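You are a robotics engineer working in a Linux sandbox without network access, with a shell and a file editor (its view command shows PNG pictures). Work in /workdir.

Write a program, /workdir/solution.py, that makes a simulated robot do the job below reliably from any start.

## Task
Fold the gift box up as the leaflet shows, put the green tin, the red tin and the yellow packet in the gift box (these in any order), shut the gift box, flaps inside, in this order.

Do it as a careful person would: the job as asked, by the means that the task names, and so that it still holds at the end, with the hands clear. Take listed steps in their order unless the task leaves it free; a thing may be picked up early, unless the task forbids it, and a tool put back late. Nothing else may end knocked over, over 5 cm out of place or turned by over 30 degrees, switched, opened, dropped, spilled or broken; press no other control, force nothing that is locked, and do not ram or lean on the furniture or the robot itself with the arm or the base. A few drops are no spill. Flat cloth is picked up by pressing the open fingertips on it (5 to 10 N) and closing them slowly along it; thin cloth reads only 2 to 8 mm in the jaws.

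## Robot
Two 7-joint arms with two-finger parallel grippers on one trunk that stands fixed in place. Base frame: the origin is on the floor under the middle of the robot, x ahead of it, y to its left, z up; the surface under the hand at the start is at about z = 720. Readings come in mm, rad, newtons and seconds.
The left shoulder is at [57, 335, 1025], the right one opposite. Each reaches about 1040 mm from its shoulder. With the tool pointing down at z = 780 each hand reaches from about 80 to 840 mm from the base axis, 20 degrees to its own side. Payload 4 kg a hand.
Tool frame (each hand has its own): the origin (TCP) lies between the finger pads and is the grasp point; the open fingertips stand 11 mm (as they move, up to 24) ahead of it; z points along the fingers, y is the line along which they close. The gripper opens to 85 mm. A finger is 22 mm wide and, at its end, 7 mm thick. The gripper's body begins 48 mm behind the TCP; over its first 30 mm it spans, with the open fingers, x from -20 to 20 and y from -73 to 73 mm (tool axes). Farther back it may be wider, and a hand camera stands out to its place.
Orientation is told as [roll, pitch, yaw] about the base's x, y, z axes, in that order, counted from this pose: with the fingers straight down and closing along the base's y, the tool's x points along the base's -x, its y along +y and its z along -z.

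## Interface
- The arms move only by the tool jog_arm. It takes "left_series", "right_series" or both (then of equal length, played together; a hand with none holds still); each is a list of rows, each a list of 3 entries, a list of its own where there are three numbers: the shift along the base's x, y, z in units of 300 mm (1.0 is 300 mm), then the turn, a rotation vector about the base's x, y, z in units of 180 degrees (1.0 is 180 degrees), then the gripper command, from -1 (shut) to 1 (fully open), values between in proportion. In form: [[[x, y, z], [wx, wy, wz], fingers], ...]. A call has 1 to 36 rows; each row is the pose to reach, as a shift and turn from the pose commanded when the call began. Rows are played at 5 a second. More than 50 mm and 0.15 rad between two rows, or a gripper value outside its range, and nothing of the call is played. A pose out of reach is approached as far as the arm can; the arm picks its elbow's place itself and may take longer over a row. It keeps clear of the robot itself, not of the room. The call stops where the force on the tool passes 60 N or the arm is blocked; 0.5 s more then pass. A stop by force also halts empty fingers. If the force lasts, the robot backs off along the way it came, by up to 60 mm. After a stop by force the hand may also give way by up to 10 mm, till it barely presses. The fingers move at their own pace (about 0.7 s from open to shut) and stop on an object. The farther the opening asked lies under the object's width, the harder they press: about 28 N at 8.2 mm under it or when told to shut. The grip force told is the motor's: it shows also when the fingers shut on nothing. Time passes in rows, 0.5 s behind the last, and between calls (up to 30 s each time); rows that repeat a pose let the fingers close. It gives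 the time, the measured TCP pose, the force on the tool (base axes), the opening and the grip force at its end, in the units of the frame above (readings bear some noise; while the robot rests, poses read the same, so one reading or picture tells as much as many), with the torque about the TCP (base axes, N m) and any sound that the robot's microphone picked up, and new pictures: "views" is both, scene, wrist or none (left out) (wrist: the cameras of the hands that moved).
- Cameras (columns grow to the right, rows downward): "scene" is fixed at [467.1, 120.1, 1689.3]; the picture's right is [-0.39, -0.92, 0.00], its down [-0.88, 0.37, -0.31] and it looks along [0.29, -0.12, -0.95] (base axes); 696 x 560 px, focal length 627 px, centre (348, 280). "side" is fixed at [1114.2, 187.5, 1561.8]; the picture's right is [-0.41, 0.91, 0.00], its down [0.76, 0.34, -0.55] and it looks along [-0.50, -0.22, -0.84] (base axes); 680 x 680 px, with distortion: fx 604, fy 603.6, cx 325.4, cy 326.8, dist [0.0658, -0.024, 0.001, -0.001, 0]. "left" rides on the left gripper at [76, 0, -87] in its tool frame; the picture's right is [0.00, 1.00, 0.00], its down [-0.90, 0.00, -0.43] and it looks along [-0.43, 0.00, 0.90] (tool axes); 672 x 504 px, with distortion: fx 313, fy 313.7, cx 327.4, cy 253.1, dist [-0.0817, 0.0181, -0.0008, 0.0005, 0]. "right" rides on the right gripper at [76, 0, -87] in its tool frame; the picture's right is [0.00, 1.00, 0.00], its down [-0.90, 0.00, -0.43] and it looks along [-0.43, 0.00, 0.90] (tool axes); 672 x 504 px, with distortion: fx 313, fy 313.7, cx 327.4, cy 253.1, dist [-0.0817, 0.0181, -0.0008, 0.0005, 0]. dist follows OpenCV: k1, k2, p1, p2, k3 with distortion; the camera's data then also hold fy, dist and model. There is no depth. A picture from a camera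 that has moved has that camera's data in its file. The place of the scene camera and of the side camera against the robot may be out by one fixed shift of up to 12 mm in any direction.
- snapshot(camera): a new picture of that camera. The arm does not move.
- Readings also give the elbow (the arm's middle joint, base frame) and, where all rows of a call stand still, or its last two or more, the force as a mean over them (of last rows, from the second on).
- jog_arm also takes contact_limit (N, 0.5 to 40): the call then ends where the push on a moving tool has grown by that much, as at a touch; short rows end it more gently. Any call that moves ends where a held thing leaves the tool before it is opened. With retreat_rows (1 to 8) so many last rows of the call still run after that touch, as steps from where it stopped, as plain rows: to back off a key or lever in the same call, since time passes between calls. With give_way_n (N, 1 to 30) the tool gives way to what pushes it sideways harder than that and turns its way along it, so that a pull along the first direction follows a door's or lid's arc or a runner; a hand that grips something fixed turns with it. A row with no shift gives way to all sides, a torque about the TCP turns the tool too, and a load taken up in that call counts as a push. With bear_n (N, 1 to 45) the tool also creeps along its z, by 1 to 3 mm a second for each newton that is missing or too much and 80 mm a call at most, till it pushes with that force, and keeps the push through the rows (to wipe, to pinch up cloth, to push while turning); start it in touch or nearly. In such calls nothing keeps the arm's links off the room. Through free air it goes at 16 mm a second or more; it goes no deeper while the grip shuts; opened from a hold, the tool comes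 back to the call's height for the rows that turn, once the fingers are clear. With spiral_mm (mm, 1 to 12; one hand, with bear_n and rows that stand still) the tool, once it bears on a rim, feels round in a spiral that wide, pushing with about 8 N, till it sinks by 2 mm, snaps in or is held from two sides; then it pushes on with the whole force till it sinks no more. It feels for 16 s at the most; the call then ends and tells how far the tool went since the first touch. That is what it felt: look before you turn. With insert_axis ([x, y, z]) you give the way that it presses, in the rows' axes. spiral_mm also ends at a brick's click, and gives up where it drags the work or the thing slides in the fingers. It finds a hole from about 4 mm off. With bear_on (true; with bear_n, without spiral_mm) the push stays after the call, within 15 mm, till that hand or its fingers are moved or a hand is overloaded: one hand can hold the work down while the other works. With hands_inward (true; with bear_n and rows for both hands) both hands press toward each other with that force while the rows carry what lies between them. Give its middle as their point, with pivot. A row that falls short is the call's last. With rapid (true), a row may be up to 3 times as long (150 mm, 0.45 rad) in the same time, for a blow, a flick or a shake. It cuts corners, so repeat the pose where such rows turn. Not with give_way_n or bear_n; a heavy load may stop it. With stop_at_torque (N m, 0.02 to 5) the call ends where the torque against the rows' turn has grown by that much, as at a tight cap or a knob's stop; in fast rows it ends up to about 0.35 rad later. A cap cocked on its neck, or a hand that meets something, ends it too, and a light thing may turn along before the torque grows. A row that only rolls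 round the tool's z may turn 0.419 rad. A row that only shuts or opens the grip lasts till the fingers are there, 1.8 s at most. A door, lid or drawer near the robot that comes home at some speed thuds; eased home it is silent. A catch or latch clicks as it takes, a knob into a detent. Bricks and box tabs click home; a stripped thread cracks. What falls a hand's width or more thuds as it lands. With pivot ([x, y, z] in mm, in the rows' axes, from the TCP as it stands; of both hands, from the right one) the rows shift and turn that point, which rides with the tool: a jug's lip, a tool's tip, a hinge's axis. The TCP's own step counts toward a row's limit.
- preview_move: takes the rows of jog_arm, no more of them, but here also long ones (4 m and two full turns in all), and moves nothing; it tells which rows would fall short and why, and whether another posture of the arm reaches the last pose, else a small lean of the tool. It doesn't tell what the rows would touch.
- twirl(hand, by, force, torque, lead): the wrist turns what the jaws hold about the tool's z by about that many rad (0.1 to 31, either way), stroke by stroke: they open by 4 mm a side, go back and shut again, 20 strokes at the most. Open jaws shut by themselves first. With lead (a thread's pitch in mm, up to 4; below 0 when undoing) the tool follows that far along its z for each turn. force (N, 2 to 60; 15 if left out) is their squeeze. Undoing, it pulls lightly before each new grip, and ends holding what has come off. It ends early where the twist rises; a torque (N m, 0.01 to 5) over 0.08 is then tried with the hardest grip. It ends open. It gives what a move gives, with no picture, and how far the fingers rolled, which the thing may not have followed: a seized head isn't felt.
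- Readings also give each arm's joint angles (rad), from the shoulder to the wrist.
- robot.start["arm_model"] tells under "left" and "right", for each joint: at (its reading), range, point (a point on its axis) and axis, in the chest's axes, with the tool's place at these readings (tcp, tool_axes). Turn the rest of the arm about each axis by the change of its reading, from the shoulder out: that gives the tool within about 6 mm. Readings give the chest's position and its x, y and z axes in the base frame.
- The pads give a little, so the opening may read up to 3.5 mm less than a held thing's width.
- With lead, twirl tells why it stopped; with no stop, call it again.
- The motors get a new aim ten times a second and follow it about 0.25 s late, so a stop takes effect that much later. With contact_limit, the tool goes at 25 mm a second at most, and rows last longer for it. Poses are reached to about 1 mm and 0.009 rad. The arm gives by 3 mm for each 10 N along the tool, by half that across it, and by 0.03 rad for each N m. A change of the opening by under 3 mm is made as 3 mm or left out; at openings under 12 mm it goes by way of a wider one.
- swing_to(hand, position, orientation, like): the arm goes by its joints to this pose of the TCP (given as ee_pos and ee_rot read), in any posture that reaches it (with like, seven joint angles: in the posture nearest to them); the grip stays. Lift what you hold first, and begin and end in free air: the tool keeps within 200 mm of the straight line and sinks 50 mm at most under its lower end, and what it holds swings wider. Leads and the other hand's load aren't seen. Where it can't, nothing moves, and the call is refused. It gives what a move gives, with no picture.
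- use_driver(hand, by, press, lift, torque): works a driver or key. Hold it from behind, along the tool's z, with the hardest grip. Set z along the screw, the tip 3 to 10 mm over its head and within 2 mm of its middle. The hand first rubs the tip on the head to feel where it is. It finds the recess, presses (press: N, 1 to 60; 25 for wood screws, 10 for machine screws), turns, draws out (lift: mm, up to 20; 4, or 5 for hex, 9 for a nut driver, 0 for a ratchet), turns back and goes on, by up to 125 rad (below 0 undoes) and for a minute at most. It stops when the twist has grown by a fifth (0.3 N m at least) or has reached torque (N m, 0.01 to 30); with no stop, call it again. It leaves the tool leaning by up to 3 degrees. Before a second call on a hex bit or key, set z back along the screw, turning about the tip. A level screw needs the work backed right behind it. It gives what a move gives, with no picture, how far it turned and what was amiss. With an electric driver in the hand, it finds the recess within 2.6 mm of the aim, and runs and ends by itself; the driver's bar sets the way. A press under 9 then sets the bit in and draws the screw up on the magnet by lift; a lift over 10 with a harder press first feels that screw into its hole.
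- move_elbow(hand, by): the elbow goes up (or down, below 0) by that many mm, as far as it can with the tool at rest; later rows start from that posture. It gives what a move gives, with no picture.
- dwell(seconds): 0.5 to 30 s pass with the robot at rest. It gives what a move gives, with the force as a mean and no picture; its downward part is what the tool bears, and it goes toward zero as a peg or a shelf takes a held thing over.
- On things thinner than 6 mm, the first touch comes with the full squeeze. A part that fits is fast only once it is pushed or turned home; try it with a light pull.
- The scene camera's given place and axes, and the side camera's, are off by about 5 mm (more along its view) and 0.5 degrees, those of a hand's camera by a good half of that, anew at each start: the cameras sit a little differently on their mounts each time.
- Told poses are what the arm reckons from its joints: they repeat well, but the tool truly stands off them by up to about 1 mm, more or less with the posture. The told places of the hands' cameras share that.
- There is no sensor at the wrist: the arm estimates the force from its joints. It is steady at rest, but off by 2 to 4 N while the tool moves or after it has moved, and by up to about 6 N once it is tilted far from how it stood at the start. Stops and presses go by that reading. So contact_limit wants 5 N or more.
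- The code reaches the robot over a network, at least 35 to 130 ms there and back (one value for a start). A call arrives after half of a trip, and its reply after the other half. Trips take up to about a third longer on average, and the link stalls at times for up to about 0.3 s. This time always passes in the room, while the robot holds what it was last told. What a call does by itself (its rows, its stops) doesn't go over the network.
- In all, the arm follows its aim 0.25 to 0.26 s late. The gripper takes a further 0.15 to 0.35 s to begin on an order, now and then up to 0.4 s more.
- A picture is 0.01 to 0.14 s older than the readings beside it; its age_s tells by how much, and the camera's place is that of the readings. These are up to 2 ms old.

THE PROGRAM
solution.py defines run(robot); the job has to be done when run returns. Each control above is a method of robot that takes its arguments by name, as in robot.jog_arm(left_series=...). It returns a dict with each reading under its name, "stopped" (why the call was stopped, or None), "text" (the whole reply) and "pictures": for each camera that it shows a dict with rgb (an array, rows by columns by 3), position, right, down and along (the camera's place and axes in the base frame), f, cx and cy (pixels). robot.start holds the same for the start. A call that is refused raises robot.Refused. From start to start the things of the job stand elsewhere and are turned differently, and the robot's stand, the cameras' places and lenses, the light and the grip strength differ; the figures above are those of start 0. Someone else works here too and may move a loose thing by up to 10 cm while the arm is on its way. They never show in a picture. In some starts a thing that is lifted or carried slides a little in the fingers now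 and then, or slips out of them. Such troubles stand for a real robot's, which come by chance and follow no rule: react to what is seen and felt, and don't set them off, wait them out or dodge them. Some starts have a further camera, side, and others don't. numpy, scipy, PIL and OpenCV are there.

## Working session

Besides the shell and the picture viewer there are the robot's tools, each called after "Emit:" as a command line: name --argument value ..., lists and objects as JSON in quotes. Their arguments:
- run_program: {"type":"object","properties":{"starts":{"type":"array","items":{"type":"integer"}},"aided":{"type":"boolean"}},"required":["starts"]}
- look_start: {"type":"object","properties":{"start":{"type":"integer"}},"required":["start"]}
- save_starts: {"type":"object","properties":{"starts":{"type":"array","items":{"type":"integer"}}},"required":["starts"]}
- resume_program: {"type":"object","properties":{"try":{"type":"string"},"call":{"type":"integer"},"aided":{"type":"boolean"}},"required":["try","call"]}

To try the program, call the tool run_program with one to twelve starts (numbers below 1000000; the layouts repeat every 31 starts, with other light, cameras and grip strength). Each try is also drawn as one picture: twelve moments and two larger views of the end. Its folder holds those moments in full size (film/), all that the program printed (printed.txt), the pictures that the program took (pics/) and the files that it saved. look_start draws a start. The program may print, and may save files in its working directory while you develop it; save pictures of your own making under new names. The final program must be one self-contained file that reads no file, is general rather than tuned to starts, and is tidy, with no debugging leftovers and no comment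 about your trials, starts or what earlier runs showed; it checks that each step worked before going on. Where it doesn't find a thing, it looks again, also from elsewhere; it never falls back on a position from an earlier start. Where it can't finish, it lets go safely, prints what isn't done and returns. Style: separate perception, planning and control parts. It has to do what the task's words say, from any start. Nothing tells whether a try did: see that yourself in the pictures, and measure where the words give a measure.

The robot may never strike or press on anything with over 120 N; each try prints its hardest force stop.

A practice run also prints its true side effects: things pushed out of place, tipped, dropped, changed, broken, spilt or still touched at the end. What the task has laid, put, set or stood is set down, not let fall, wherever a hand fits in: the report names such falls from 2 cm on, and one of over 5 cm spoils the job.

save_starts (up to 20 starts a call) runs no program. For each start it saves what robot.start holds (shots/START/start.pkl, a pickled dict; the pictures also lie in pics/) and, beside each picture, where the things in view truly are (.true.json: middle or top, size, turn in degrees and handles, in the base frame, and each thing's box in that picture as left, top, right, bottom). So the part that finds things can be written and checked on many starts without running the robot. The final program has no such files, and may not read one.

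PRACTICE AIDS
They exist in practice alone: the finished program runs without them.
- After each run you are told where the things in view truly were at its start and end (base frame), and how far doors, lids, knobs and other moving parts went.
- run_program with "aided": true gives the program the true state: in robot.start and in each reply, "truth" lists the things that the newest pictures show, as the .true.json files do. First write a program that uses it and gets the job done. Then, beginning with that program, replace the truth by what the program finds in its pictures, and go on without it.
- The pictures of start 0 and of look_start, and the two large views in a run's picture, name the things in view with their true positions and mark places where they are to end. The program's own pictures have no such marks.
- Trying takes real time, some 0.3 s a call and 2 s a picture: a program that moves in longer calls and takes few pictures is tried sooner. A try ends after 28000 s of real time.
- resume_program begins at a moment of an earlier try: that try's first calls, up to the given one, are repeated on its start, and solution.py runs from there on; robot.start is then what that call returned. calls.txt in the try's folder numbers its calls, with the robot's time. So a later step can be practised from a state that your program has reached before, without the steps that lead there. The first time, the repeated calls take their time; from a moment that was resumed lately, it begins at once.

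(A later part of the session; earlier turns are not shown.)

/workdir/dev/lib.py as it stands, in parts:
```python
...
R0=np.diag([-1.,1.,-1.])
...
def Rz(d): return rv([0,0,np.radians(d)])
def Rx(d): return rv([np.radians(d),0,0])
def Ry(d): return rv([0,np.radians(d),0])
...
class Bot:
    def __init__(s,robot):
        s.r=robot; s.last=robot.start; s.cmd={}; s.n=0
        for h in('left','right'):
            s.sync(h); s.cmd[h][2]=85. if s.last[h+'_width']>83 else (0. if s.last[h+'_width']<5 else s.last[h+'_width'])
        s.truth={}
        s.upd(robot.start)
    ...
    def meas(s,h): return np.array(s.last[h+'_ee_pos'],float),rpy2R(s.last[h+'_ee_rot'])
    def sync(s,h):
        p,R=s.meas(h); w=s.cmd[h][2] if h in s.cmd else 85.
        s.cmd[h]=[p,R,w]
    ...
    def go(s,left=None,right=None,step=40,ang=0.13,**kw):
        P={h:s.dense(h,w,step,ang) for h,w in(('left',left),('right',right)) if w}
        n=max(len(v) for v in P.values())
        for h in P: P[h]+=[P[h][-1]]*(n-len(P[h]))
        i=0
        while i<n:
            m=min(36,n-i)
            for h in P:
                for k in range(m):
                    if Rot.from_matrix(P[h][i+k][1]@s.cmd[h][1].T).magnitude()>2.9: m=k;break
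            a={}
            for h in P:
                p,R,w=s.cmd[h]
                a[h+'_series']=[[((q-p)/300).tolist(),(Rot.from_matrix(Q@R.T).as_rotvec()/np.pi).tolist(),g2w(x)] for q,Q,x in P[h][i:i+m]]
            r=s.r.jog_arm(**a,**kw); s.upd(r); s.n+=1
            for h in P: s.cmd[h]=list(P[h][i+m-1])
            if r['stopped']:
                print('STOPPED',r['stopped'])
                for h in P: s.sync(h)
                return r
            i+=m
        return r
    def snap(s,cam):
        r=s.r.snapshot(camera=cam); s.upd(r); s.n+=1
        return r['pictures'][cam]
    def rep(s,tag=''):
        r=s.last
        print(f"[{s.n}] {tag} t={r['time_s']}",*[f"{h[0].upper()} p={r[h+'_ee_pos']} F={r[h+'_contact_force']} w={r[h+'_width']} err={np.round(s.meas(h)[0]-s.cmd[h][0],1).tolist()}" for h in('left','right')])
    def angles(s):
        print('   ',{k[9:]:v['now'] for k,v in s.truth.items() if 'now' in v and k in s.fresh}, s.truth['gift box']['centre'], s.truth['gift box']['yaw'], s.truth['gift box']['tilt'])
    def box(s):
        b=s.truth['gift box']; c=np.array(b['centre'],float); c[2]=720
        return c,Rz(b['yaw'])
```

View /workdir/dev/a.png

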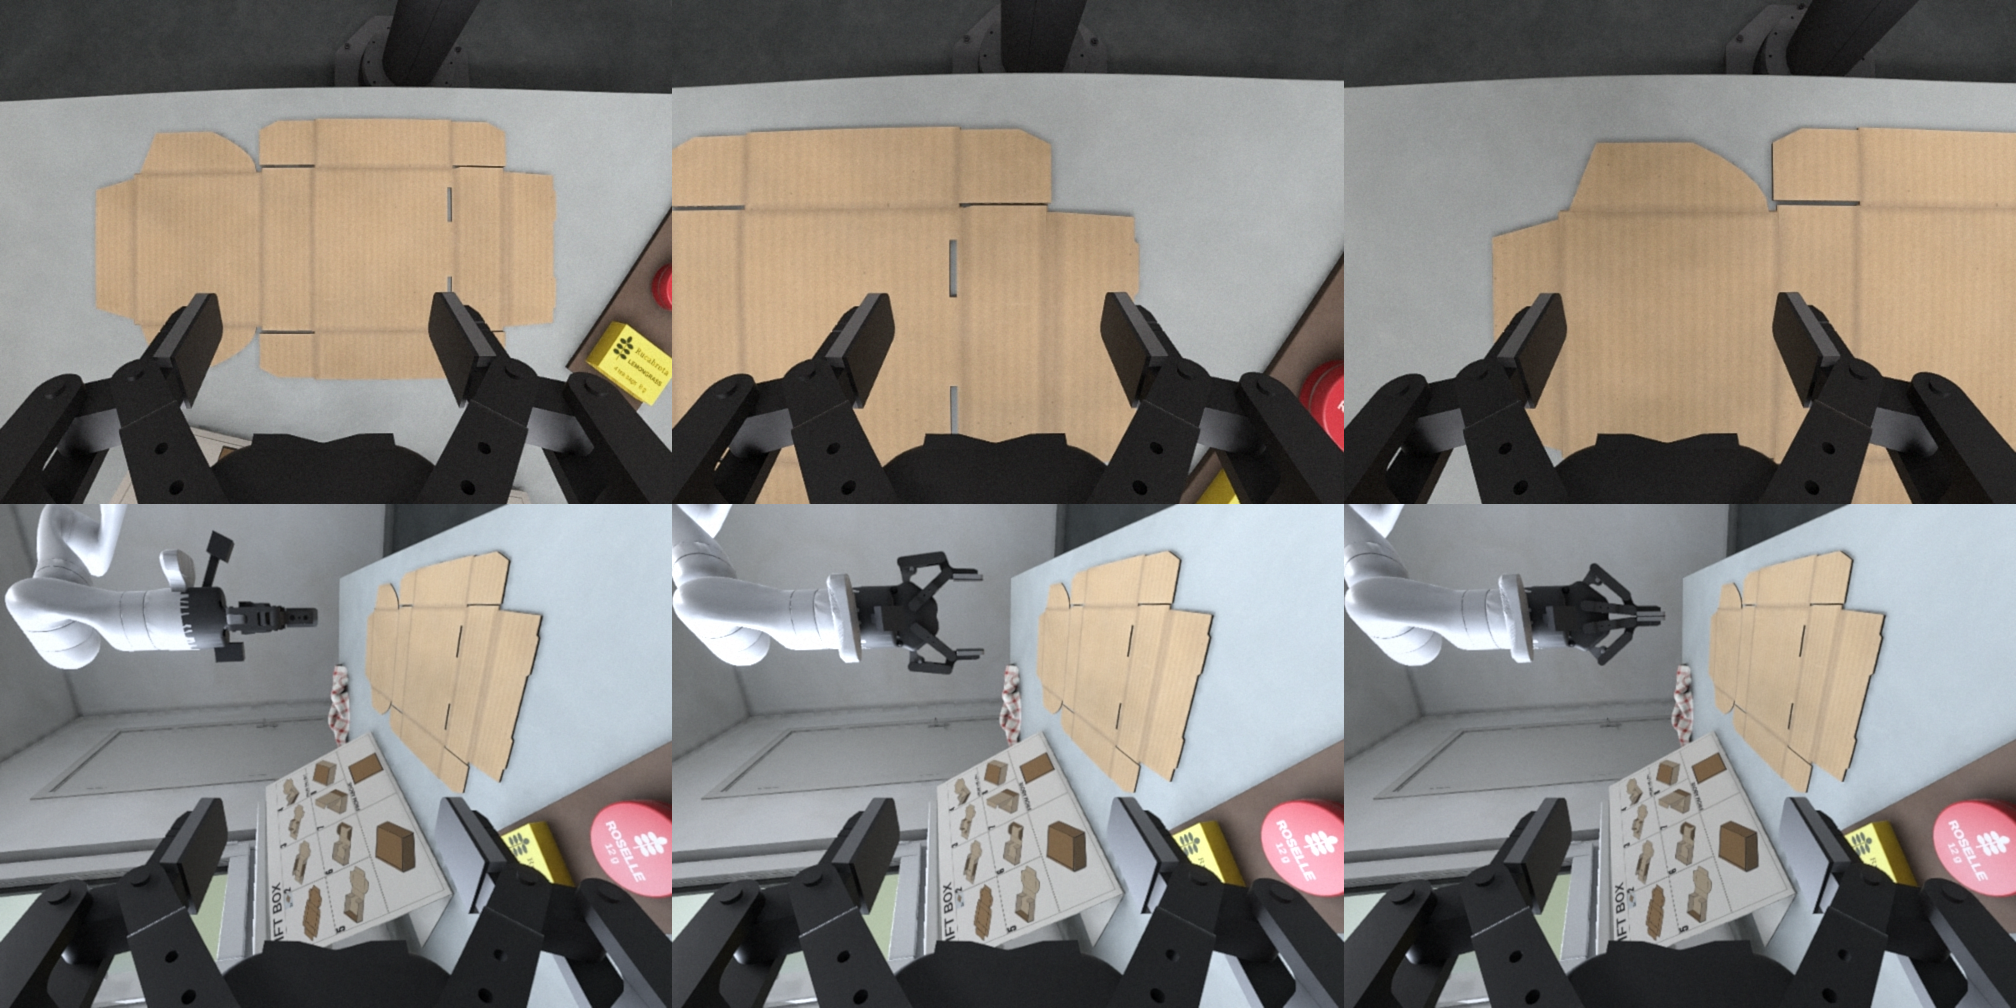

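```bash
cd /workdir; cat >> dev/lib.py <<'E'

def loadpic(path):
    d=json.load(open(path+'.json')); d['rgb']=cv2.imread(path+'.png')[:,:,::-1].copy(); return d
def project(cam,P):
    P=np.asarray(P,float)-np.array(cam['position'])
    z=P@np.array(cam['along']); x=P@np.array(cam['right'])/z; y=P@np.array(cam['down'])/z
    if 'dist' in cam:
        k1,k2,p1,p2,k3=cam['dist']; r2=x*x+y*y; f=1+k1*r2+k2*r2*r2+k3*r2**3
        x,y=x*f+2*p1*x*y+p2*(r2+2*x*x),y*f+p1*(r2+2*y*y)+2*p2*x*y
    return np.stack([cam['cx']+cam['f']*x,cam['cy']+cam.get('fy',cam['f'])*y],-1)
def rectify(cam,o,ex,ey,xr,yr,s=3,grid=10):
    xs=np.arange(xr[0],xr[1],1/s); ys=np.arange(yr[0],yr[1],1/s)
    X,Y=np.meshgrid(xs,ys); P=np.array(o)+X[...,None]*np.array(ex)+Y[...,None]*np.array(ey)
    uv=project(cam,P).astype(np.float32)
    im=cv2.remap(cam['rgb'][:,:,::-1].copy(),uv[...,0],uv[...,1],cv2.INTER_CUBIC)
    if grid:
        o2=im.copy()
        for x in range(int(np.ceil(xr[0]/grid))*grid,int(xr[1]),grid):
            cv2.line(o2,(int((x-xr[0])*s),0),(int((x-xr[0])*s),im.shape[0]),(255,0,0) if x%(5*grid) else (0,0,255),1)
        for y in range(int(np.ceil(yr[0]/grid))*grid,int(yr[1]),grid):
            cv2.line(o2,(0,int((y-yr[0])*s)),(im.shape[1],int((y-yr[0])*s)),(255,0,0) if y%(5*grid) else (0,0,255),1)
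        im=cv2.addWeighted(im,.7,o2,.3,0)
        for x in range(int(np.ceil(xr[0]/grid/5))*grid*5,int(xr[1]),grid*5): cv2.putText(im,str(x),(int((x-xr[0])*s),12),0,.45,(0,255,255),1)
        for y in range(int(np.ceil(yr[0]/grid/5))*grid*5,int(yr[1]),grid*5): cv2.putText(im,str(y),(0,int((y-yr[0])*s)),0,.45,(0,255,255),1)
    return im
E
python3 - <<'E'
import re
s=open('/workdir/dev/lib.py').read()
s=s.replace("        s.last=r\n","        if 'time_s' in r and 'left_ee_pos' in r: s.last=r\n")
s=s.replace("""            if r['stopped']:
""","""            if 'short' in r['text'] or 'reach' in r['text']:
                print('SHORT',[l for l in r['text'].split('\\n') if 'short' in l or 'reach' in l])
                for h in P: s.sync(h)
            if r['stopped']:
""")
open('/workdir/dev/lib.py','w').write(s)
E
python3 - <<'E'
import sys; sys.path.insert(0,'/workdir/dev')
from lib import *
B=Rz(179.6); c=np.array([565,-190,723.])
a=rectify(loadpic('/workdir/runs/003_start4/pics/002_right'),c,B[:,1],B[:,0],(-200,100),(-20,150),s=5)
b=rectify(loadpic('/workdir/runs/003_start4/pics/003_right'),c,B[:,1],B[:,0],(40,340),(-20,150),s=5)
cv2.imwrite('/workdir/dev/a.png',np.vstack([a,b]))
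E
cat > solution.py <<'E'
import sys,os; sys.path.insert(0,'/workdir/dev')
from lib import *
def run(robot):
    b=Bot(robot)
    c,B=b.box()
    b.go(right=[([500,-100,950],R0)],left=[([500,300,1000],R0)])
    RL=Rx(-90)@R0
    RL=Rx(-64.5)@Rz(90)@R0
    b.go(left=[([500,300,1000],Rz(90)@R0)])
    RL=Rx(-115.5)@Rz(90)@R0
    b.go(left=[([500,300,1000],RL),([500,60,1090],RL)],views='wrist'); b.rep()
    print(b.last['pictures']['left']['position'],b.last['pictures']['left']['along'])
    cam=np.array(b.last['pictures']['left']['position'])
    p=cam+[0,-250,-40]
    b.go(right=[(p,R0)]); b.snap('left'); b.rep()
    b.go(right=[(p,Rz(-90)@R0)]); b.snap('left'); b.rep()
    b.go(right=[(p,Rz(-90)@R0,0)]*4); b.snap('left'); b.rep()
    b.go(right=[(p,Rz(-90)@R0,40)]*4); b.snap('left'); b.rep()
    b.go(left=[([500,300,1090],RL)])
    b.go(right=[([650,-150,1000],Rz(-10)@Ry(-10)@R0,85),([780,-170,950],Ry(-10)@R0,85)],views='wrist'); b.rep()
E
```

```text
(no output)
```

Emit:
run_program --starts '[4]' --aided true

```text
start 4: the program ran to its end; ended at 25 s after 13 calls; force stops 0; side effects: none; picture: runs/004_start4/film.png
truly, at the start (base frame, mm): gift box middle [565.0, -190.0, 721.0], turned 180.0 degrees; green tin middle [533.0, 195.0, 735.0], turned 54.0 degrees; gift box inside top [565.0, -192.0, 723.0], turned 180.0 degrees; red tin middle [610.0, 140.0, 735.0], turned 54.0 degrees; yellow packet middle [691.0, 81.0, 735.0], turned 54.0 degrees; gift box right side middle [452.0, -189.0, 721.0], turned to -0.0 degrees (shut 90.0, open 0.0); gift box right back ear middle [451.0, -291.0, 721.0], turned to 0.0 degrees (shut 90.0, open 0.0); gift box back wall middle [564.0, -293.0, 721.0], turned to -0.0 degrees (shut 90.0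, open 0.0); narrow parts board middle [614.0, 137.0, 723.0], turned 54.0 degrees; gift box right front ear middle [453.0, -86.0, 721.0], turned to -0.0 degrees (shut 90.0, open 0.0); gift box front wall middle [566.0, -87.0, 721.0], turned to -0.0 degrees (shut 90.0, open 0.0); gift box right lid wing middle [461.0, -394.0, 721.0], turned to 0.0 degrees (shut 90.0, open 0.0); gift box wall top middle [566.0, -57.0, 721.0], turned to -0.0 degrees (shut 90.0, open 0.0); gift box lid middle [563.0, -391.0, 721.0], turned to 0.0 degrees (shut 90.0, open 0.0); gift box left side middle [678.0, -191.0, 721.0], turned to -0.0 degrees (shut 90.0, open 0.0); gift box left back ear middle [677.0, -293.0, 721.0], turned to 0.0 degrees (shut 90.0, open 0.0)
truly, at the end (base frame, mm): gift box middle [565.0, -190.0, 721.0], turned 180.0 degrees; green tin middle [533.0, 195.0, 735.0], turned 54.0 degrees; gift box inside top [565.0, -192.0, 723.0], turned 180.0 degrees; red tin middle [610.0, 140.0, 735.0], turned 54.0 degrees; yellow packet middle [691.0, 81.0, 735.0], turned 54.0 degrees; box leaflet middle [889.0, -254.0, 853.0], turned -102.0 degrees; gift box left side middle [678.0, -191.0, 721.0], turned to -0.0 degrees (shut 90.0, open 0.0); gift box left front ear middle [679.0, -88.0, 721.0], turned to -0.0 degrees (shut 90.0, open 0.0); gift box left back ear middle [677.0, -293.0, 721.0], turned to 0.0 degrees (shut 90.0, open 0.0); gift box front wall middle [566.0, -87.0, 721.0], turned to -0.0 degrees (shut 90.0, open 0.0); gift box wall top middle [566.0, -57.0, 721.0], turned to -0.0 degrees (shut 90.0, open 0.0); gift box back wall middle [564.0, -293.0, 721.0], turned to -0.0 degrees (shut 90.0, open 0.0); gift box left lid wing middle [666.0, -395.0, 721.0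], turned to 0.0 degrees (shut 90.0, open 0.0); gift box inner wall middle [566.0, -27.0, 721.0], turned to -0.0 degrees (shut 90.0, open 0.0); gift box lid middle [563.0, -391.0, 721.0], turned to 0.0 degrees (shut 90.0, open 0.0); gift box right side middle [452.0, -189.0, 721.0], turned to -0.0 degrees (shut 90.0, open 0.0)
truly, parts that move: gift box right side turns from 90 (shut) to 0 (open) degrees: -0 at the start, -0 to -0 on the way, -0 at the end; gift box right back ear turns from 90 (shut) to 0 (open) degrees: 0 at the start, 0 to 0 on the way, 0 at the end; gift box back wall turns from 90 (shut) to 0 (open) degrees: -0 at the start, -0 to -0 on the way, -0 at the end; gift box right front ear turns from 90 (shut) to 0 (open) degrees: -0 at the start, -0 to -0 on the way, -0 at the end; gift box front wall turns from 90 (shut) to 0 (open) degrees: -0 at the start, -0 to -0 on the way, -0 at the end; gift box right lid wing turns from 90 (shut) to 0 (open) degrees: 0 at the start, 0 to 0 on the way, 0 at the end; gift box wall top turns from 90 (shut) to 0 (open) degrees: -0 at the start, -0 to -0 on the way, -0 at the end; gift box lid turns from 90 (shut) to 0 (open) degrees: 0 at the start, 0 to 0 on the way, 0 at the end
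[3]  t=9.9 L p=[500.2, 60.1, 1090.2] F=[0.7, -1.4, -1.8] w=85.3 err=[0.2, 0.1, 0.2] R p=[499.5, -100.3, 949.8] F=[-0.7, -0.3, -0.1] w=85.3 err=[-0.5, -0.3, -0.2]
[ 498.   171.2 1122.5] [ 0.0025 -1.      0.0054]
[5]  t=11.4 L p=[500.0, 60.1, 1090.2] F=[-0.5, -0.4, -1.4] w=85.3 err=[0.0, 0.1, 0.2] R p=[497.3, -78.8, 1083.0] F=[-0.4, 0.9, -0.8] w=85.3 err=[-0.7, 0.0, 0.5]
[7]  t=14.7 L p=[500.1, 60.0, 1090.2] F=[-0.4, -0.8, -1.6] w=85.3 err=[0.1, 0.0, 0.2] R p=[497.7, -78.5, 1082.6] F=[0.1, 0.7, -1.0] w=85.3 err=[-0.3, 0.3, 0.1]
[9]  t=17.1 L p=[500.0, 60.0, 1090.2] F=[-0.4, -0.7, -1.6] w=85.3 err=[0.0, 0.0, 0.2] R p=[497.7, -78.8, 1082.3] F=[0.2, 0.7, -1.0] w=0.0 err=[-0.3, 0.0, -0.2]
[11]  t=19.2 L p=[500.0, 60.0, 1090.2] F=[-0.4, -0.7, -1.5] w=85.3 err=[0.0, 0.0, 0.2] R p=[497.7, -78.8, 1082.3] F=[0.2, 0.7, -1.0] w=40.0 err=[-0.3, 0.0, -0.2]
[13]  t=24.7 L p=[500.0, 299.5, 1089.9] F=[-0.3, 0.8, -1.6] w=85.3 err=[0.0, -0.5, -0.1] R p=[779.8, -169.7, 950.5] F=[-1.3, 0.0, -0.1] w=85.3 err=[-0.2, 0.3, 0.5]
```

View /workdir/dev/a.png

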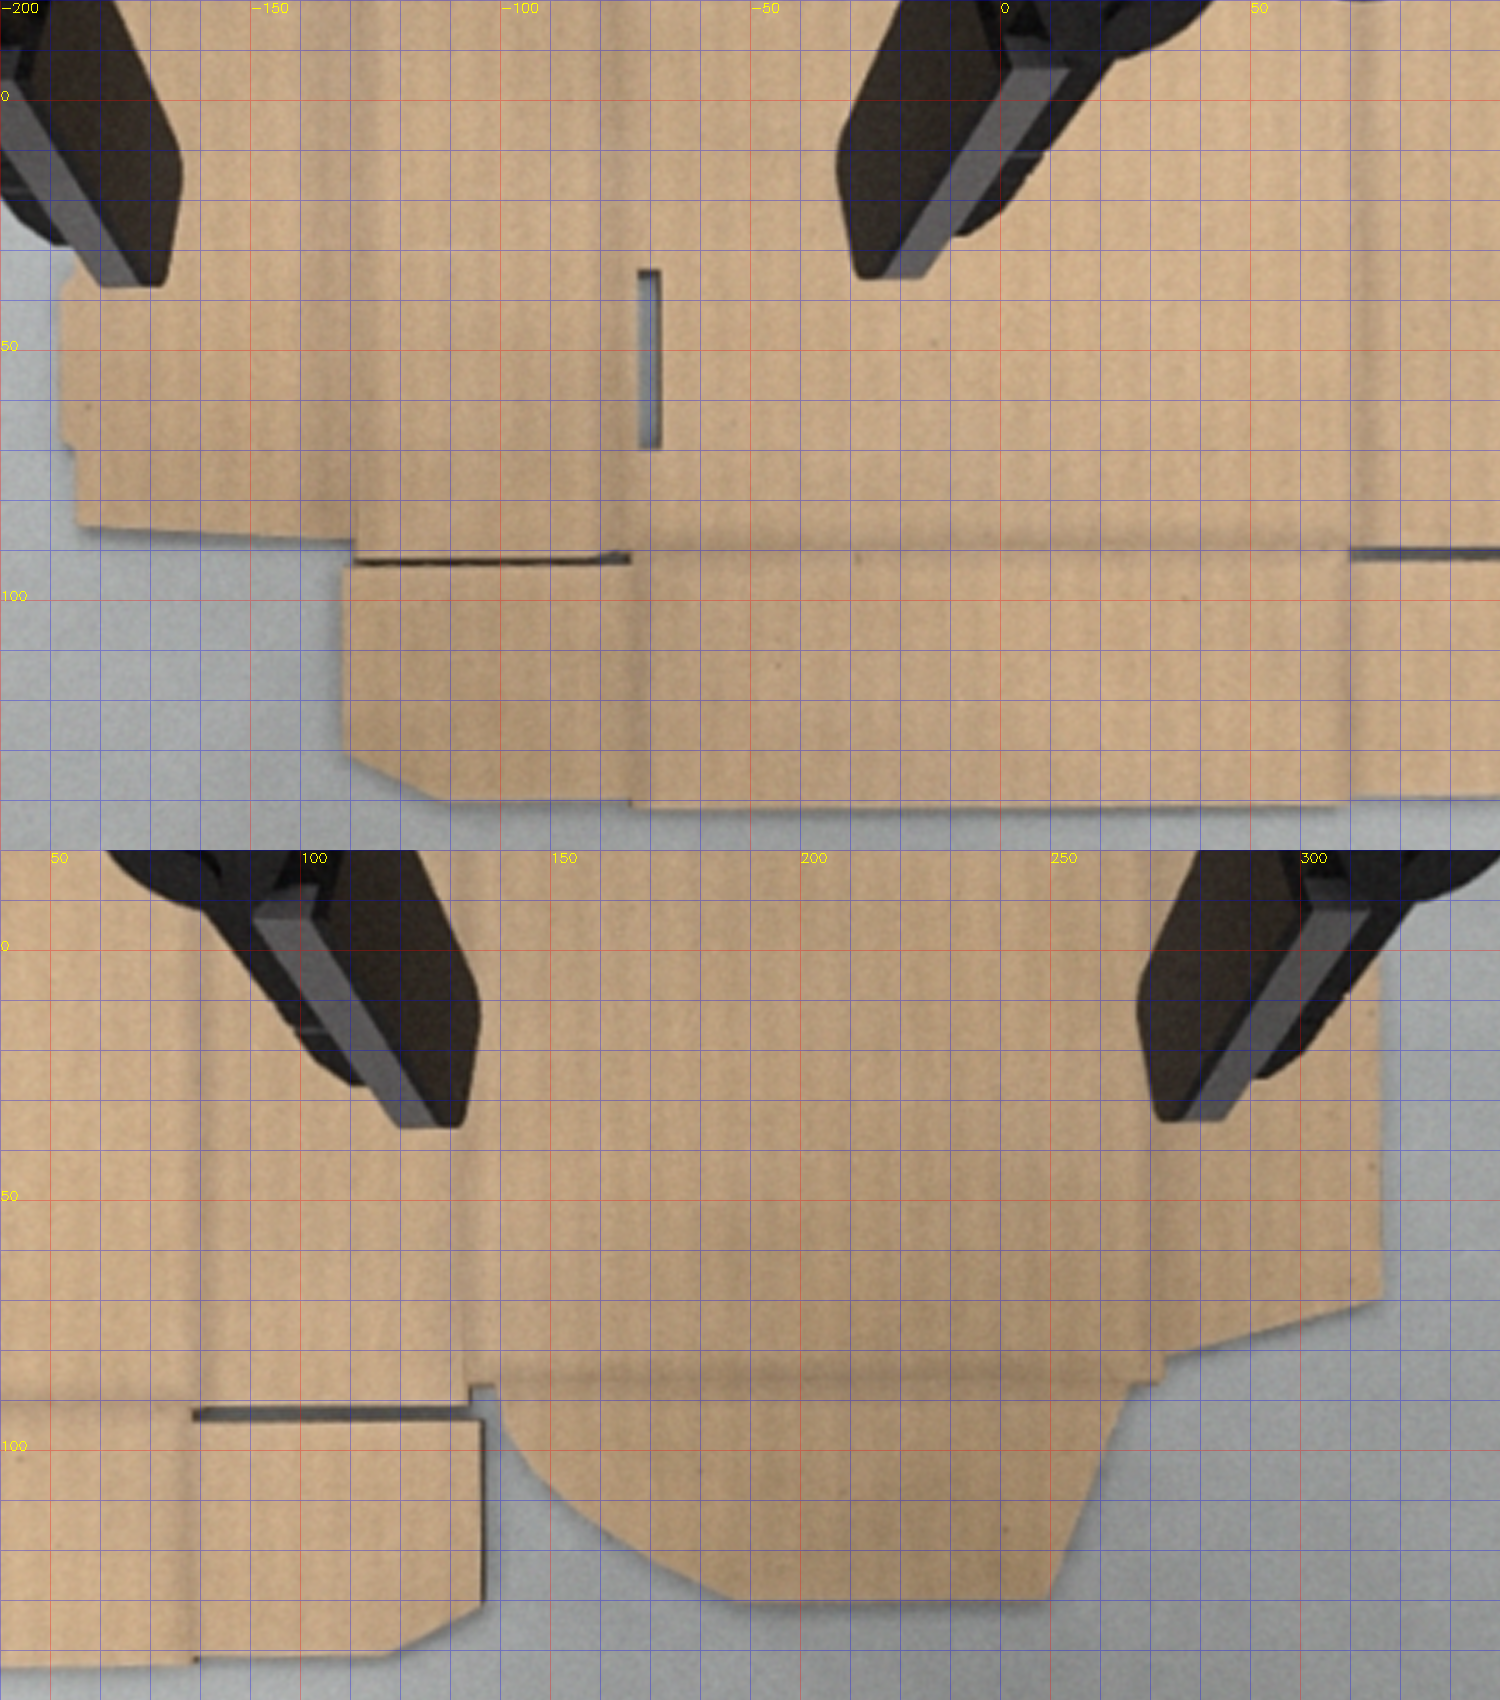

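```bash
cd /workdir; ls runs/004_start4/pics; python3 - <<'E'
import sys,glob; sys.path.insert(0,'/workdir/dev')
from lib import *
fs=sorted(glob.glob('/workdir/runs/004_start4/pics/*_left.png'))[2:]
p=np.array([497.7,-78.8,1082.3])
ims=[rectify(loadpic(f[:-4]),p,[1,0,0],[0,0,-1],(-110,110),(-170,40),s=2.2) for f in fs]
cv2.imwrite('/workdir/dev/a.png',np.hstack(ims))
f=sorted(glob.glob('/workdir/runs/004_start4/pics/*_right.png'))[-1]
cv2.imwrite('/workdir/dev/b.png',cv2.imread(f)[::-1,::-1])
E
```

```text
000_left.json
000_left.png
000_right.json
000_right.png
000_scene.json
000_scene.png
000_side.json
000_side.png
003_left.json
003_left.png
006_left.json
006_left.png
008_left.json
008_left.png
011_left.json
011_left.png
013_left.json
013_left.png
015_right.json
015_right.png
```

View /workdir/dev/a.png

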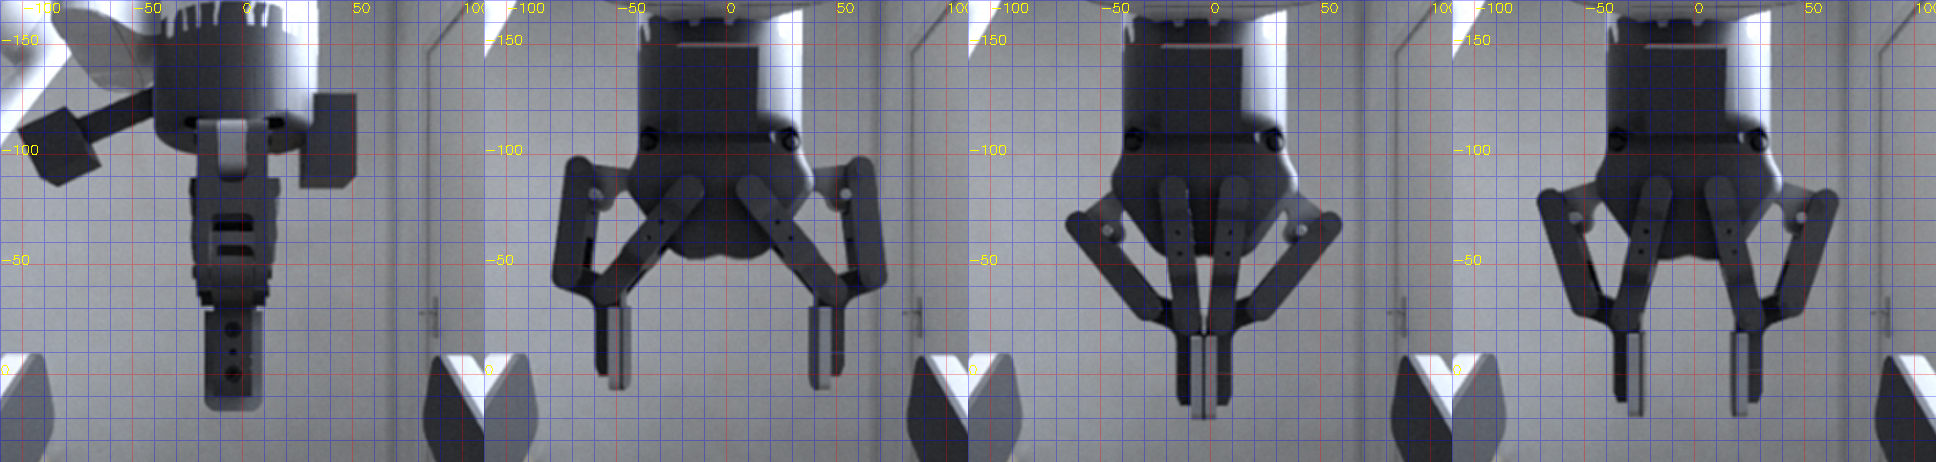

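View /workdir/dev/b.png

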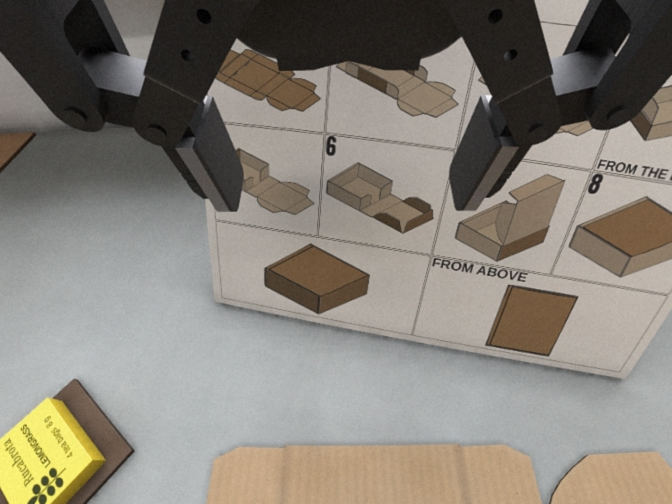

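```bash
cd /workdir; cat >> dev/lib.py <<'E'
def tip(p,R,ahead=24.): return np.array(p,float)-R[:,2]*ahead
E
cat > solution.py <<'E'
import sys,os; sys.path.insert(0,'/workdir/dev')
from lib import *
def run(robot):
    b=Bot(robot)
    c,B=b.box()
    W=lambda u,v,z: c+B@np.array([u,v,z],float)
    RL=Rz(90)@R0; RL=Rz(180)@R0
    RR=R0
    b.go(left=[([500,200,1000],Rz(90)@R0,0),(tip(W(-60,-50,150),RL),RL,0),(tip(W(-60,-50,10),RL),RL,0)],right=[(tip(W(155,20,150),RR),RR,0),(tip(W(155,20,10),RR),RR,0)]); b.rep('above')
    b.go(left=[(tip(W(-60,-50,-5),RL),RL,0)],contact_limit=8,step=3); b.rep('touch')
    print(b.last['text'])
    b.go(left=[(b.cmd['left'][0]-[0,0,3],RL,0)]*3); b.rep('press')
    b.go(right=[(tip(W(155,20,-5),RR),RR,0)],contact_limit=6,step=2); b.rep('touch table')
    b.go(right=[(tip(W(155,20,1),RR),RR,0)]*2); b.rep('off table')
    for u in (152,151,150,149):
        b.go(right=[(tip(W(u,20,0.7),RR),RR,0)]*3); b.rep(f'u={u}')
    def arc(a,r=51.5): 
        a=np.radians(a); return tip(W(86.5+11+r*np.cos(a),20,0.7+r*np.sin(a)*0.8),RR),RR,0
    for a0,a1 in((0,10),(10,30),(30,60)):
        b.go(right=[arc(a) for a in range(a0+2,a1+1,2)],views='both'); b.rep(f'arc {a1}'); b.angles()
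    b.go(right=[(tip(W(165,20,30),RR),RR,0)]*3,views='both'); b.angles()
    for u in (86.5+11+1.5,86.5+11-15,86.5+11-35):
        b.go(right=[(tip(W(u,20,35),RR),RR,0)],step=10,views='both'); b.rep(u); b.angles()
        b.go(right=[(tip(W(165,20,35),RR),RR,0)],views='both'); b.angles()
    robot.dwell(seconds=20); b.snap('scene'); b.angles()
E
```

```text
(no output)
```

Emit:
run_program --starts '[4]' --aided true

```text
start 4: the program ran to its end; ended at 69 s after 23 calls; force stops 0; side effects: gift box is still touched; picture: runs/005_start4/film.png
truly, at the start (base frame, mm): gift box middle [565.0, -190.0, 721.0], turned 180.0 degrees; green tin middle [533.0, 195.0, 735.0], turned 54.0 degrees; gift box inside top [565.0, -192.0, 723.0], turned 180.0 degrees; red tin middle [610.0, 140.0, 735.0], turned 54.0 degrees; yellow packet middle [691.0, 81.0, 735.0], turned 54.0 degrees; gift box right side middle [452.0, -189.0, 721.0], turned to -0.0 degrees (shut 90.0, open 0.0); gift box right back ear middle [451.0, -291.0, 721.0], turned to 0.0 degrees (shut 90.0, open 0.0); gift box back wall middle [564.0, -293.0, 721.0], turned to -0.0 degrees (shut 90.0, open 0.0); narrow parts board middle [614.0, 137.0, 723.0], turned 54.0 degrees; gift box right front ear middle [453.0, -86.0, 721.0], turned to -0.0 degrees (shut 90.0, open 0.0); gift box front wall middle [566.0, -87.0, 721.0], turned to -0.0 degrees (shut 90.0, open 0.0); gift box right lid wing middle [461.0, -394.0, 721.0], turned to 0.0 degrees (shut 90.0, open 0.0); gift box wall top middle [566.0, -57.0, 721.0], turned to -0.0 degrees (shut 90.0, open 0.0); gift box lid middle [563.0, -391.0, 721.0], turned to 0.0 degrees (shut 90.0, open 0.0); gift box left side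 middle [678.0, -191.0, 721.0], turned to -0.0 degrees (shut 90.0, open 0.0); gift box left back ear middle [677.0, -293.0, 721.0], turned to 0.0 degrees (shut 90.0, open 0.0)
truly, at the end (base frame, mm): gift box middle [567.0, -190.0, 721.0], turned 179.0 degrees; green tin middle [533.0, 195.0, 735.0], turned 54.0 degrees; gift box inside top [567.0, -192.0, 723.0], turned 179.0 degrees; red tin middle [610.0, 140.0, 735.0], turned 54.0 degrees; yellow packet middle [691.0, 81.0, 735.0], turned 54.0 degrees; gift box left front ear middle [681.0, -89.0, 722.0], turned to 0.0 degrees (shut 90.0, open 0.0); gift box front wall middle [568.0, -87.0, 722.0], turned to 0.0 degrees (shut 90.0, open 0.0); gift box left side middle [680.0, -192.0, 722.0], turned to 0.0 degrees (shut 90.0, open 0.0); gift box right side middle [454.0, -189.0, 722.0], turned to 0.0 degrees (shut 90.0, open 0.0); gift box wall top middle [569.0, -57.0, 722.0], turned to -0.0 degrees (shut 90.0, open 0.0); gift box right back ear middle [453.0, -292.0, 722.0], turned to 0.0 degrees (shut 90.0, open 0.0); gift box inner wall middle [569.0, -28.0, 722.0], turned to -0.0 degrees (shut 90.0, open 0.0); gift box right front ear middle [455.0, -86.0, 722.0], turned to 0.0 degrees (shut 90.0, open 0.0); gift box left back ear middle [679.0, -294.0, 722.0], turned to -0.0 degrees (shut 90.0, open 0.0); gift box back wall middle [566.0, -294.0, 721.0], turned to 0.0 degrees (shut 90.0, open 0.0); gift box right lid wing middle [462.0, -394.0, 721.0], turned to 0.0 degrees (shut 90.0, open 0.0)
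truly, parts that move: gift box right side turns from 90 (shut) to 0 (open) degrees: -0 at the start, -0 to -0 on the way, 0 at the end; gift box right back ear turns from 90 (shut) to 0 (open) degrees: 0 at the start, 0 to 0 on the way, 0 at the end; gift box back wall turns from 90 (shut) to 0 (open) degrees: -0 at the start, -0 to -0 on the way, 0 at the end; gift box right front ear turns from 90 (shut) to 0 (open) degrees: -0 at the start, -0 to -0 on the way, 0 at the end; gift box front wall turns from 90 (shut) to 0 (open) degrees: -0 at the start, -0 to -0 on the way, 0 at the end; gift box right lid wing turns from 90 (shut) to 0 (open) degrees: 0 at the start, 0 to 0 on the way, 0 at the end; gift box wall top turns from 90 (shut) to 0 (open) degrees: -0 at the start, -0 to -0 on the way, -0 at the end; gift box lid turns from 90 (shut) to 0 (open) degrees: 0 at the start, 0 to 0 on the way, 0 at the end
0, 'right lid wing': 0.0, 'wall top': -0.0, 'left side': 0.0, 'left back ear': 0.0, 'inner wall': -0.0, 'left front ear': 0.0} [567.0, -190.0, 721.0] 179.0 0
[16] 99.0 t=39.9 L p=[624.9, -139.4, 747.0] F=[0.5, -1.6, -0.6] w=0.0 err=[-0.3, 0.4, 3.0] R p=[465.8, -209.9, 778.4] F=[-2.2, 0.0, -1.6] w=0.0 err=[-0.2, 0.1, -0.6]
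    {'right side': 0.0, 'right back ear': 0.0, 'back wall': 0.0, 'right front ear': 0.0, 'front wall': 0.0, 'right lid wing': 0.0, 'wall top': -0.0, 'left side': 0.0, 'left back ear': 0.0, 'inner wall': -0.0, 'left front ear': 0.0} [567.0, -190.0, 721.0] 179.0 0
    {'right side': 0.0, 'right back ear': 0.0, 'back wall': 0.0, 'right front ear': 0.0, 'front wall': 0.0, 'right lid wing': 0.0, 'wall top': -0.0, 'left side': 0.0, 'left back ear': 0.0, 'inner wall': -0.0, 'left front ear': 0.0} [567.0, -190.0, 721.0] 179.0 0
[18] 82.5 t=43.3 L p=[624.9, -139.2, 747.0] F=[0.2, -1.3, -0.1] w=0.0 err=[-0.3, 0.6, 3.0] R p=[482.7, -209.6, 779.2] F=[-1.0, 0.5, -0.1] w=0.0 err=[0.2, 0.4, 0.2]
    {'right side': 0.0, 'right back ear': 0.0, 'back wall': 0.0, 'right front ear': 0.0, 'front wall': 0.0, 'right lid wing': 0.0, 'wall top': -0.0, 'left side': 0.0, 'left back ear': 0.0, 'inner wall': -0.0, 'left front ear': 0.0} [567.0, -190.0, 721.0] 179.0 0
    {'right side': 0.0, 'right back ear': 0.0, 'back wall': -0.0, 'right front ear': 0.0, 'front wall': 0.0, 'right lid wing': 0.0, 'wall top': -0.0, 'left side': 0.0, 'left back ear': 0.0, 'inner wall': -0.0, 'left front ear': 0.0} [567.0, -190.0, 721.0] 179.0 0
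[20] 62.5 t=47.4 L p=[624.9, -139.2, 747.0] F=[-0.6, -1.5, -1.0] w=0.0 err=[-0.3, 0.6, 3.0] R p=[502.3, -210.1, 779.1] F=[-1.8, -0.1, -1.3] w=0.0 err=[-0.2, -0.1, 0.1]
    {'right side': 0.0, 'right back ear': 0.0, 'back wall': 0.0, 'right front ear': 0.0, 'front wall': 0.0, 'right lid wing': 0.0, 'wall top': -0.0, 'left side': 0.0, 'left back ear': -0.0, 'inner wall': -0.0, 'left front ear': 0.0} [567.0, -190.0, 721.0] 179.0 0
    {'right side': 0.0, 'right back ear': 0.0, 'back wall': 0.0, 'right front ear': 0.0, 'front wall': 0.0, 'right lid wing': 0.0, 'wall top': -0.0, 'left side': 0.0, 'left back ear': 0.0, 'inner wall': -0.0, 'left front ear': 0.0} [567.0, -190.0, 721.0] 179.0 0
    {'right side': 0.0, 'right back ear': 0.0, 'back wall': 0.0, 'right front ear': 0.0, 'front wall': 0.0, 'right lid wing': 0.0, 'wall top': -0.0, 'left side': 0.0, 'left back ear': -0.0, 'inner wall': -0.0, 'left front ear': 0.0} [567.0, -190.0, 721.0] 179.0 0
```

```bash
cd /workdir; grep -v "^    {" runs/005_start4/printed.txt | cut -c1-220 | head -48
```

```text
SHORT ['left hand out of reach, approached as far as the arm can: row 2 (row 2: joint 4 at its end (1 is at the shoulder); short by 26.0 mm and 0.105 rad)']
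[2] above t=7.3 L p=[615.7, -116.5, 900.7] F=[-0.2, -1.8, -1.7] w=0.0 err=[0.0, 0.0, 0.0] R p=[409.8, -210.3, 753.9] F=[-0.5, 0.8, 0.2] w=0.0 err=[0.0, 0.0, 0.0]
STOPPED stopped in row 19 (left hand): the force on the tool changed by as much as was asked; the commanded pose now lies on the row's line, as far along as the tool got
[4] touch t=19.7 L p=[625.2, -139.8, 747.0] F=[0.8, -1.9, -0.3] w=0.0 err=[0.0, 0.0, 0.0] R p=[409.8, -210.3, 753.9] F=[-0.7, 1.0, 0.1] w=0.0 err=[0.0, 0.0, 0.0]
time_s: 19.7
left_ee_pos: [625.2, -139.8, 747.0]
left_ee_rot: [0.0, 0.004, -3.138]
left_contact_force: [0.8, -1.9, -0.3]
left_moment: [0.26, 0.0, 0.08]
left_width: 0.0
left_grasp_force: 23.2
left_joint angles: [0.695, 1.51, 0.106, 0.038, -0.105, 1.592, -0.695]
left_elbow: [386.0, 64.9, 1050.1]
right_ee_pos: [409.8, -210.3, 753.9]
right_ee_rot: [0.003, 0.0, 0.0]
right_contact_force: [-0.7, 1.0, 0.1]
right_moment: [-0.12, -0.11, 0.0]
right_width: 0.0
right_grasp_force: 23.2
right_joint angles: [-0.117, 0.777, -0.632, 2.101, 0.895, 0.555, 1.962]
right_elbow: [348.9, -369.9, 1328.0]
left joints allow a turn about the tool's z of: [3.665, -2.269]
chest position: [0.0, 0.0, 1024.7]
chest axes: [[1.0, 0.0, 0.0], [0.0, 1.0, 0.0], [0.0, 0.0, 1.0]]
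stopped in row 19 (left hand): the force on the tool changed by as much as was asked; the commanded pose now lies on the row's line, as far along as the tool got
[5] press t=21.0 L p=[625.0, -139.4, 746.9] F=[2.0, -1.4, 3.4] w=0.0 err=[-0.2, 0.4, 2.9] R p=[409.8, -210.3, 753.9] F=[-0.7, 0.9, 0.1] w=0.0 err=[0.0, 0.0, 0.0]
STOPPED stopped in row 8 (right hand): the force on the tool changed by as much as was asked; the commanded pose now lies on the row's line, as far along as the tool got
[6] touch table t=23.1 L p=[624.7, -139.4, 747.0] F=[0.1, -1.3, 0.3] w=0.0 err=[-0.5, 0.4, 3.0] R p=[409.8, -210.0, 743.9] F=[-0.6, 0.8, 1.3] w=0.0 err=[0.0, 0.0, 0.0]
[7] off table t=24.1 L p=[624.9, -139.3, 747.0] F=[-0.2, -0.9, -0.3] w=0.0 err=[-0.3, 0.5, 3.0] R p=[409.9, -210.2, 745.2] F=[-0.5, 0.8, -0.2] w=0.0 err=[-0.1, -0.2, 0.2]
[8] u=152 t=25.3 L p=[624.9, -139.4, 747.0] F=[-0.1, -1.2, -0.2] w=0.0 err=[-0.3, 0.4, 3.0] R p=[412.8, -209.2, 745.0] F=[-1.5, 0.9, -0.3] w=0.0 err=[-0.2, 0.8, 0.3]
[9] u=151 t=26.4 L p=[624.9, -139.3, 747.0] F=[-0.2, -1.0, -0.2] w=0.0 err=[-0.3, 0.5, 3.0] R p=[414.2, -210.1, 745.1] F=[-1.7, 1.1, -0.6] w=0.0 err=[0.2, -0.1, 0.4]
[10] u=150 t=27.6 L p=[624.9, -139.4, 747.0] F=[-0.2, -1.1, -0.3] w=0.0 err=[-0.3, 0.4, 3.0] R p=[415.0, -209.7, 745.0] F=[-1.4, 0.7, -0.8] w=0.0 err=[0.0, 0.3, 0.3]
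[11] u=149 t=28.8 L p=[624.9, -139.4, 747.0] F=[-0.2, -1.2, -0.3] w=0.0 err=[-0.3, 0.4, 3.0] R p=[416.0, -209.5, 744.8] F=[-1.5, 0.8, -0.5] w=0.0 err=[0.0, 0.5, 0.1]
[12] arc 10 t=30.4 L p=[624.9, -139.3, 747.0] F=[-0.4, -1.1, -0.2] w=0.0 err=[-0.3, 0.5, 3.0] R p=[416.4, -209.9, 752.0] F=[-0.6, 0.6, -1.4] w=0.0 err=[-0.4, 0.1, 0.1]
[13] arc 30 t=33.0 L p=[624.9, -139.4, 747.0] F=[0.9, -1.2, 1.3] w=0.0 err=[-0.3, 0.4, 3.0] R p=[422.9, -209.9, 765.5] F=[-1.0, 0.7, -1.2] w=0.0 err=[0.0, 0.1, 0.2]
[14] arc 60 t=36.5 L p=[624.9, -139.4, 747.0] F=[0.4, -0.6, -0.5] w=0.0 err=[-0.3, 0.4, 3.0] R p=[441.7, -209.8, 780.6] F=[-1.2, 0.1, -2.2] w=0.0 err=[-0.1, 0.2, 0.2]
[16] 99.0 t=39.9 L p=[624.9, -139.4, 747.0] F=[0.5, -1.6, -0.6] w=0.0 err=[-0.3, 0.4, 3.0] R p=[465.8, -209.9, 778.4] F=[-2.2, 0.0, -1.6] w=0.0 err=[-0.2, 0.1, -0.6]
[18] 82.5 t=43.3 L p=[624.9, -139.2, 747.0] F=[0.2, -1.3, -0.1] w=0.0 err=[-0.3, 0.6, 3.0] R p=[482.7, -209.6, 779.2] F=[-1.0, 0.5, -0.1] w=0.0 err=[0.2, 0.4, 0.2]
[20] 62.5 t=47.4 L p=[624.9, -139.2, 747.0] F=[-0.6, -1.5, -1.0] w=0.0 err=[-0.3, 0.6, 3.0] R p=[502.3, -210.1, 779.1] F=[-1.8, -0.1, -1.3] w=0.0 err=[-0.2, -0.1, 0.1]
```

```bash
cd /workdir; python3 - <<'E'
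s=open('/workdir/dev/lib.py').read()
s=s.replace("""        print('   ',{k[9:]:v['now'] for k,v in s.truth.items() if 'now' in v and k in s.fresh},""","""        print('   ',' '.join(f"{''.join(w[0] for w in k[9:].split()).upper() if k!='gift box lid' else 'LID'}={v['now']:.0f}" for k,v in s.truth.items() if 'now' in v and k in s.fresh and abs(v['now'])>0.5),""")
s=s.replace("print('STOPPED',r['stopped'])","print('STOPPED',r['stopped'][:90])")
s=s.replace("""        print(f"[{s.n}] {tag} t={r['time_s']}",*[f"{h[0].upper()} p={r[h+'_ee_pos']} F={r[h+'_contact_force']} w={r[h+'_width']} err={np.round(s.meas(h)[0]-s.cmd[h][0],1).tolist()}" for h in('left','right')])""",
"""        f=lambda v:','.join(f'{x:.1f}' for x in v)
        print(f"[{s.n}] {tag} t={r['time_s']}",*[f"{h[0].upper()} p={f(r[h+'_ee_pos'])} F={f(r[h+'_contact_force'])} w={r[h+'_width']} e={f(s.meas(h)[0]-s.cmd[h][0])}" for h in('left','right')],*[l for l in r['text'].split('\\n') if 'sound' in l or 'hear' in l or 'click' in l])""")
open('/workdir/dev/lib.py','w').write(s)
E
cat > solution.py <<'E'
import sys,os; sys.path.insert(0,'/workdir/dev')
from lib import *
def run(robot):
    b=Bot(robot)
    c,B=b.box()
    W=lambda u,v,z: c+B@np.array([u,v,z],float)
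    Y=B@Rz(180)
    RL=Y@Rx(-20)@Rz(180)@R0
    RR=Y@R0
    b.go(left=[([500,200,1000],Rz(90)@R0,0),(tip(W(-40,-55,150),RL),RL,0),(tip(W(-40,-55,12),RL),RL,0)],right=[(tip(W(155,30,150),RR),RR,0),(tip(W(155,30,10),RR),RR,0)]); b.rep('above')
    b.go(left=[(tip(W(-40,-55,-5),RL),RL,0)],contact_limit=8,step=3); b.rep('touch')
    b.go(left=[(b.cmd['left'][0]-[0,0,4],RL,0)]*3); b.rep('press')
    b.go(right=[(tip(W(155,30,0.7),RR),RR,0)]*2); b.rep('off table')
    for u in (152,151,150,149):
        b.go(right=[(tip(W(u,30,0.7),RR),RR,0)]*3); b.rep(f'u={u}')
    def arc(a,r=51.5): 
        a=np.radians(a); return tip(W(86.5+11+r*np.cos(a),30,0.7+r*np.sin(a)*0.8),RR),RR,0
    for a0,a1 in((0,10),(10,30),(30,60)):
        b.go(right=[arc(a) for a in range(a0+2,a1+1,2)],views='scene'); b.rep(f'arc {a1}'); b.angles()
    b.go(right=[(tip(W(165,30,30),RR),RR,0)]*3,views='scene'); b.angles()
    for u in (86.5+11+1.5,86.5+11-15,86.5+11-35):
        b.go(right=[(tip(W(u,30,35),RR),RR,0)],step=10,views='scene'); b.rep(u); b.angles()
        b.go(right=[(tip(W(165,30,35),RR),RR,0)],views='scene'); b.angles()
    robot.dwell(seconds=20); b.snap('scene'); b.angles()
E
```

```text
(no output)
```

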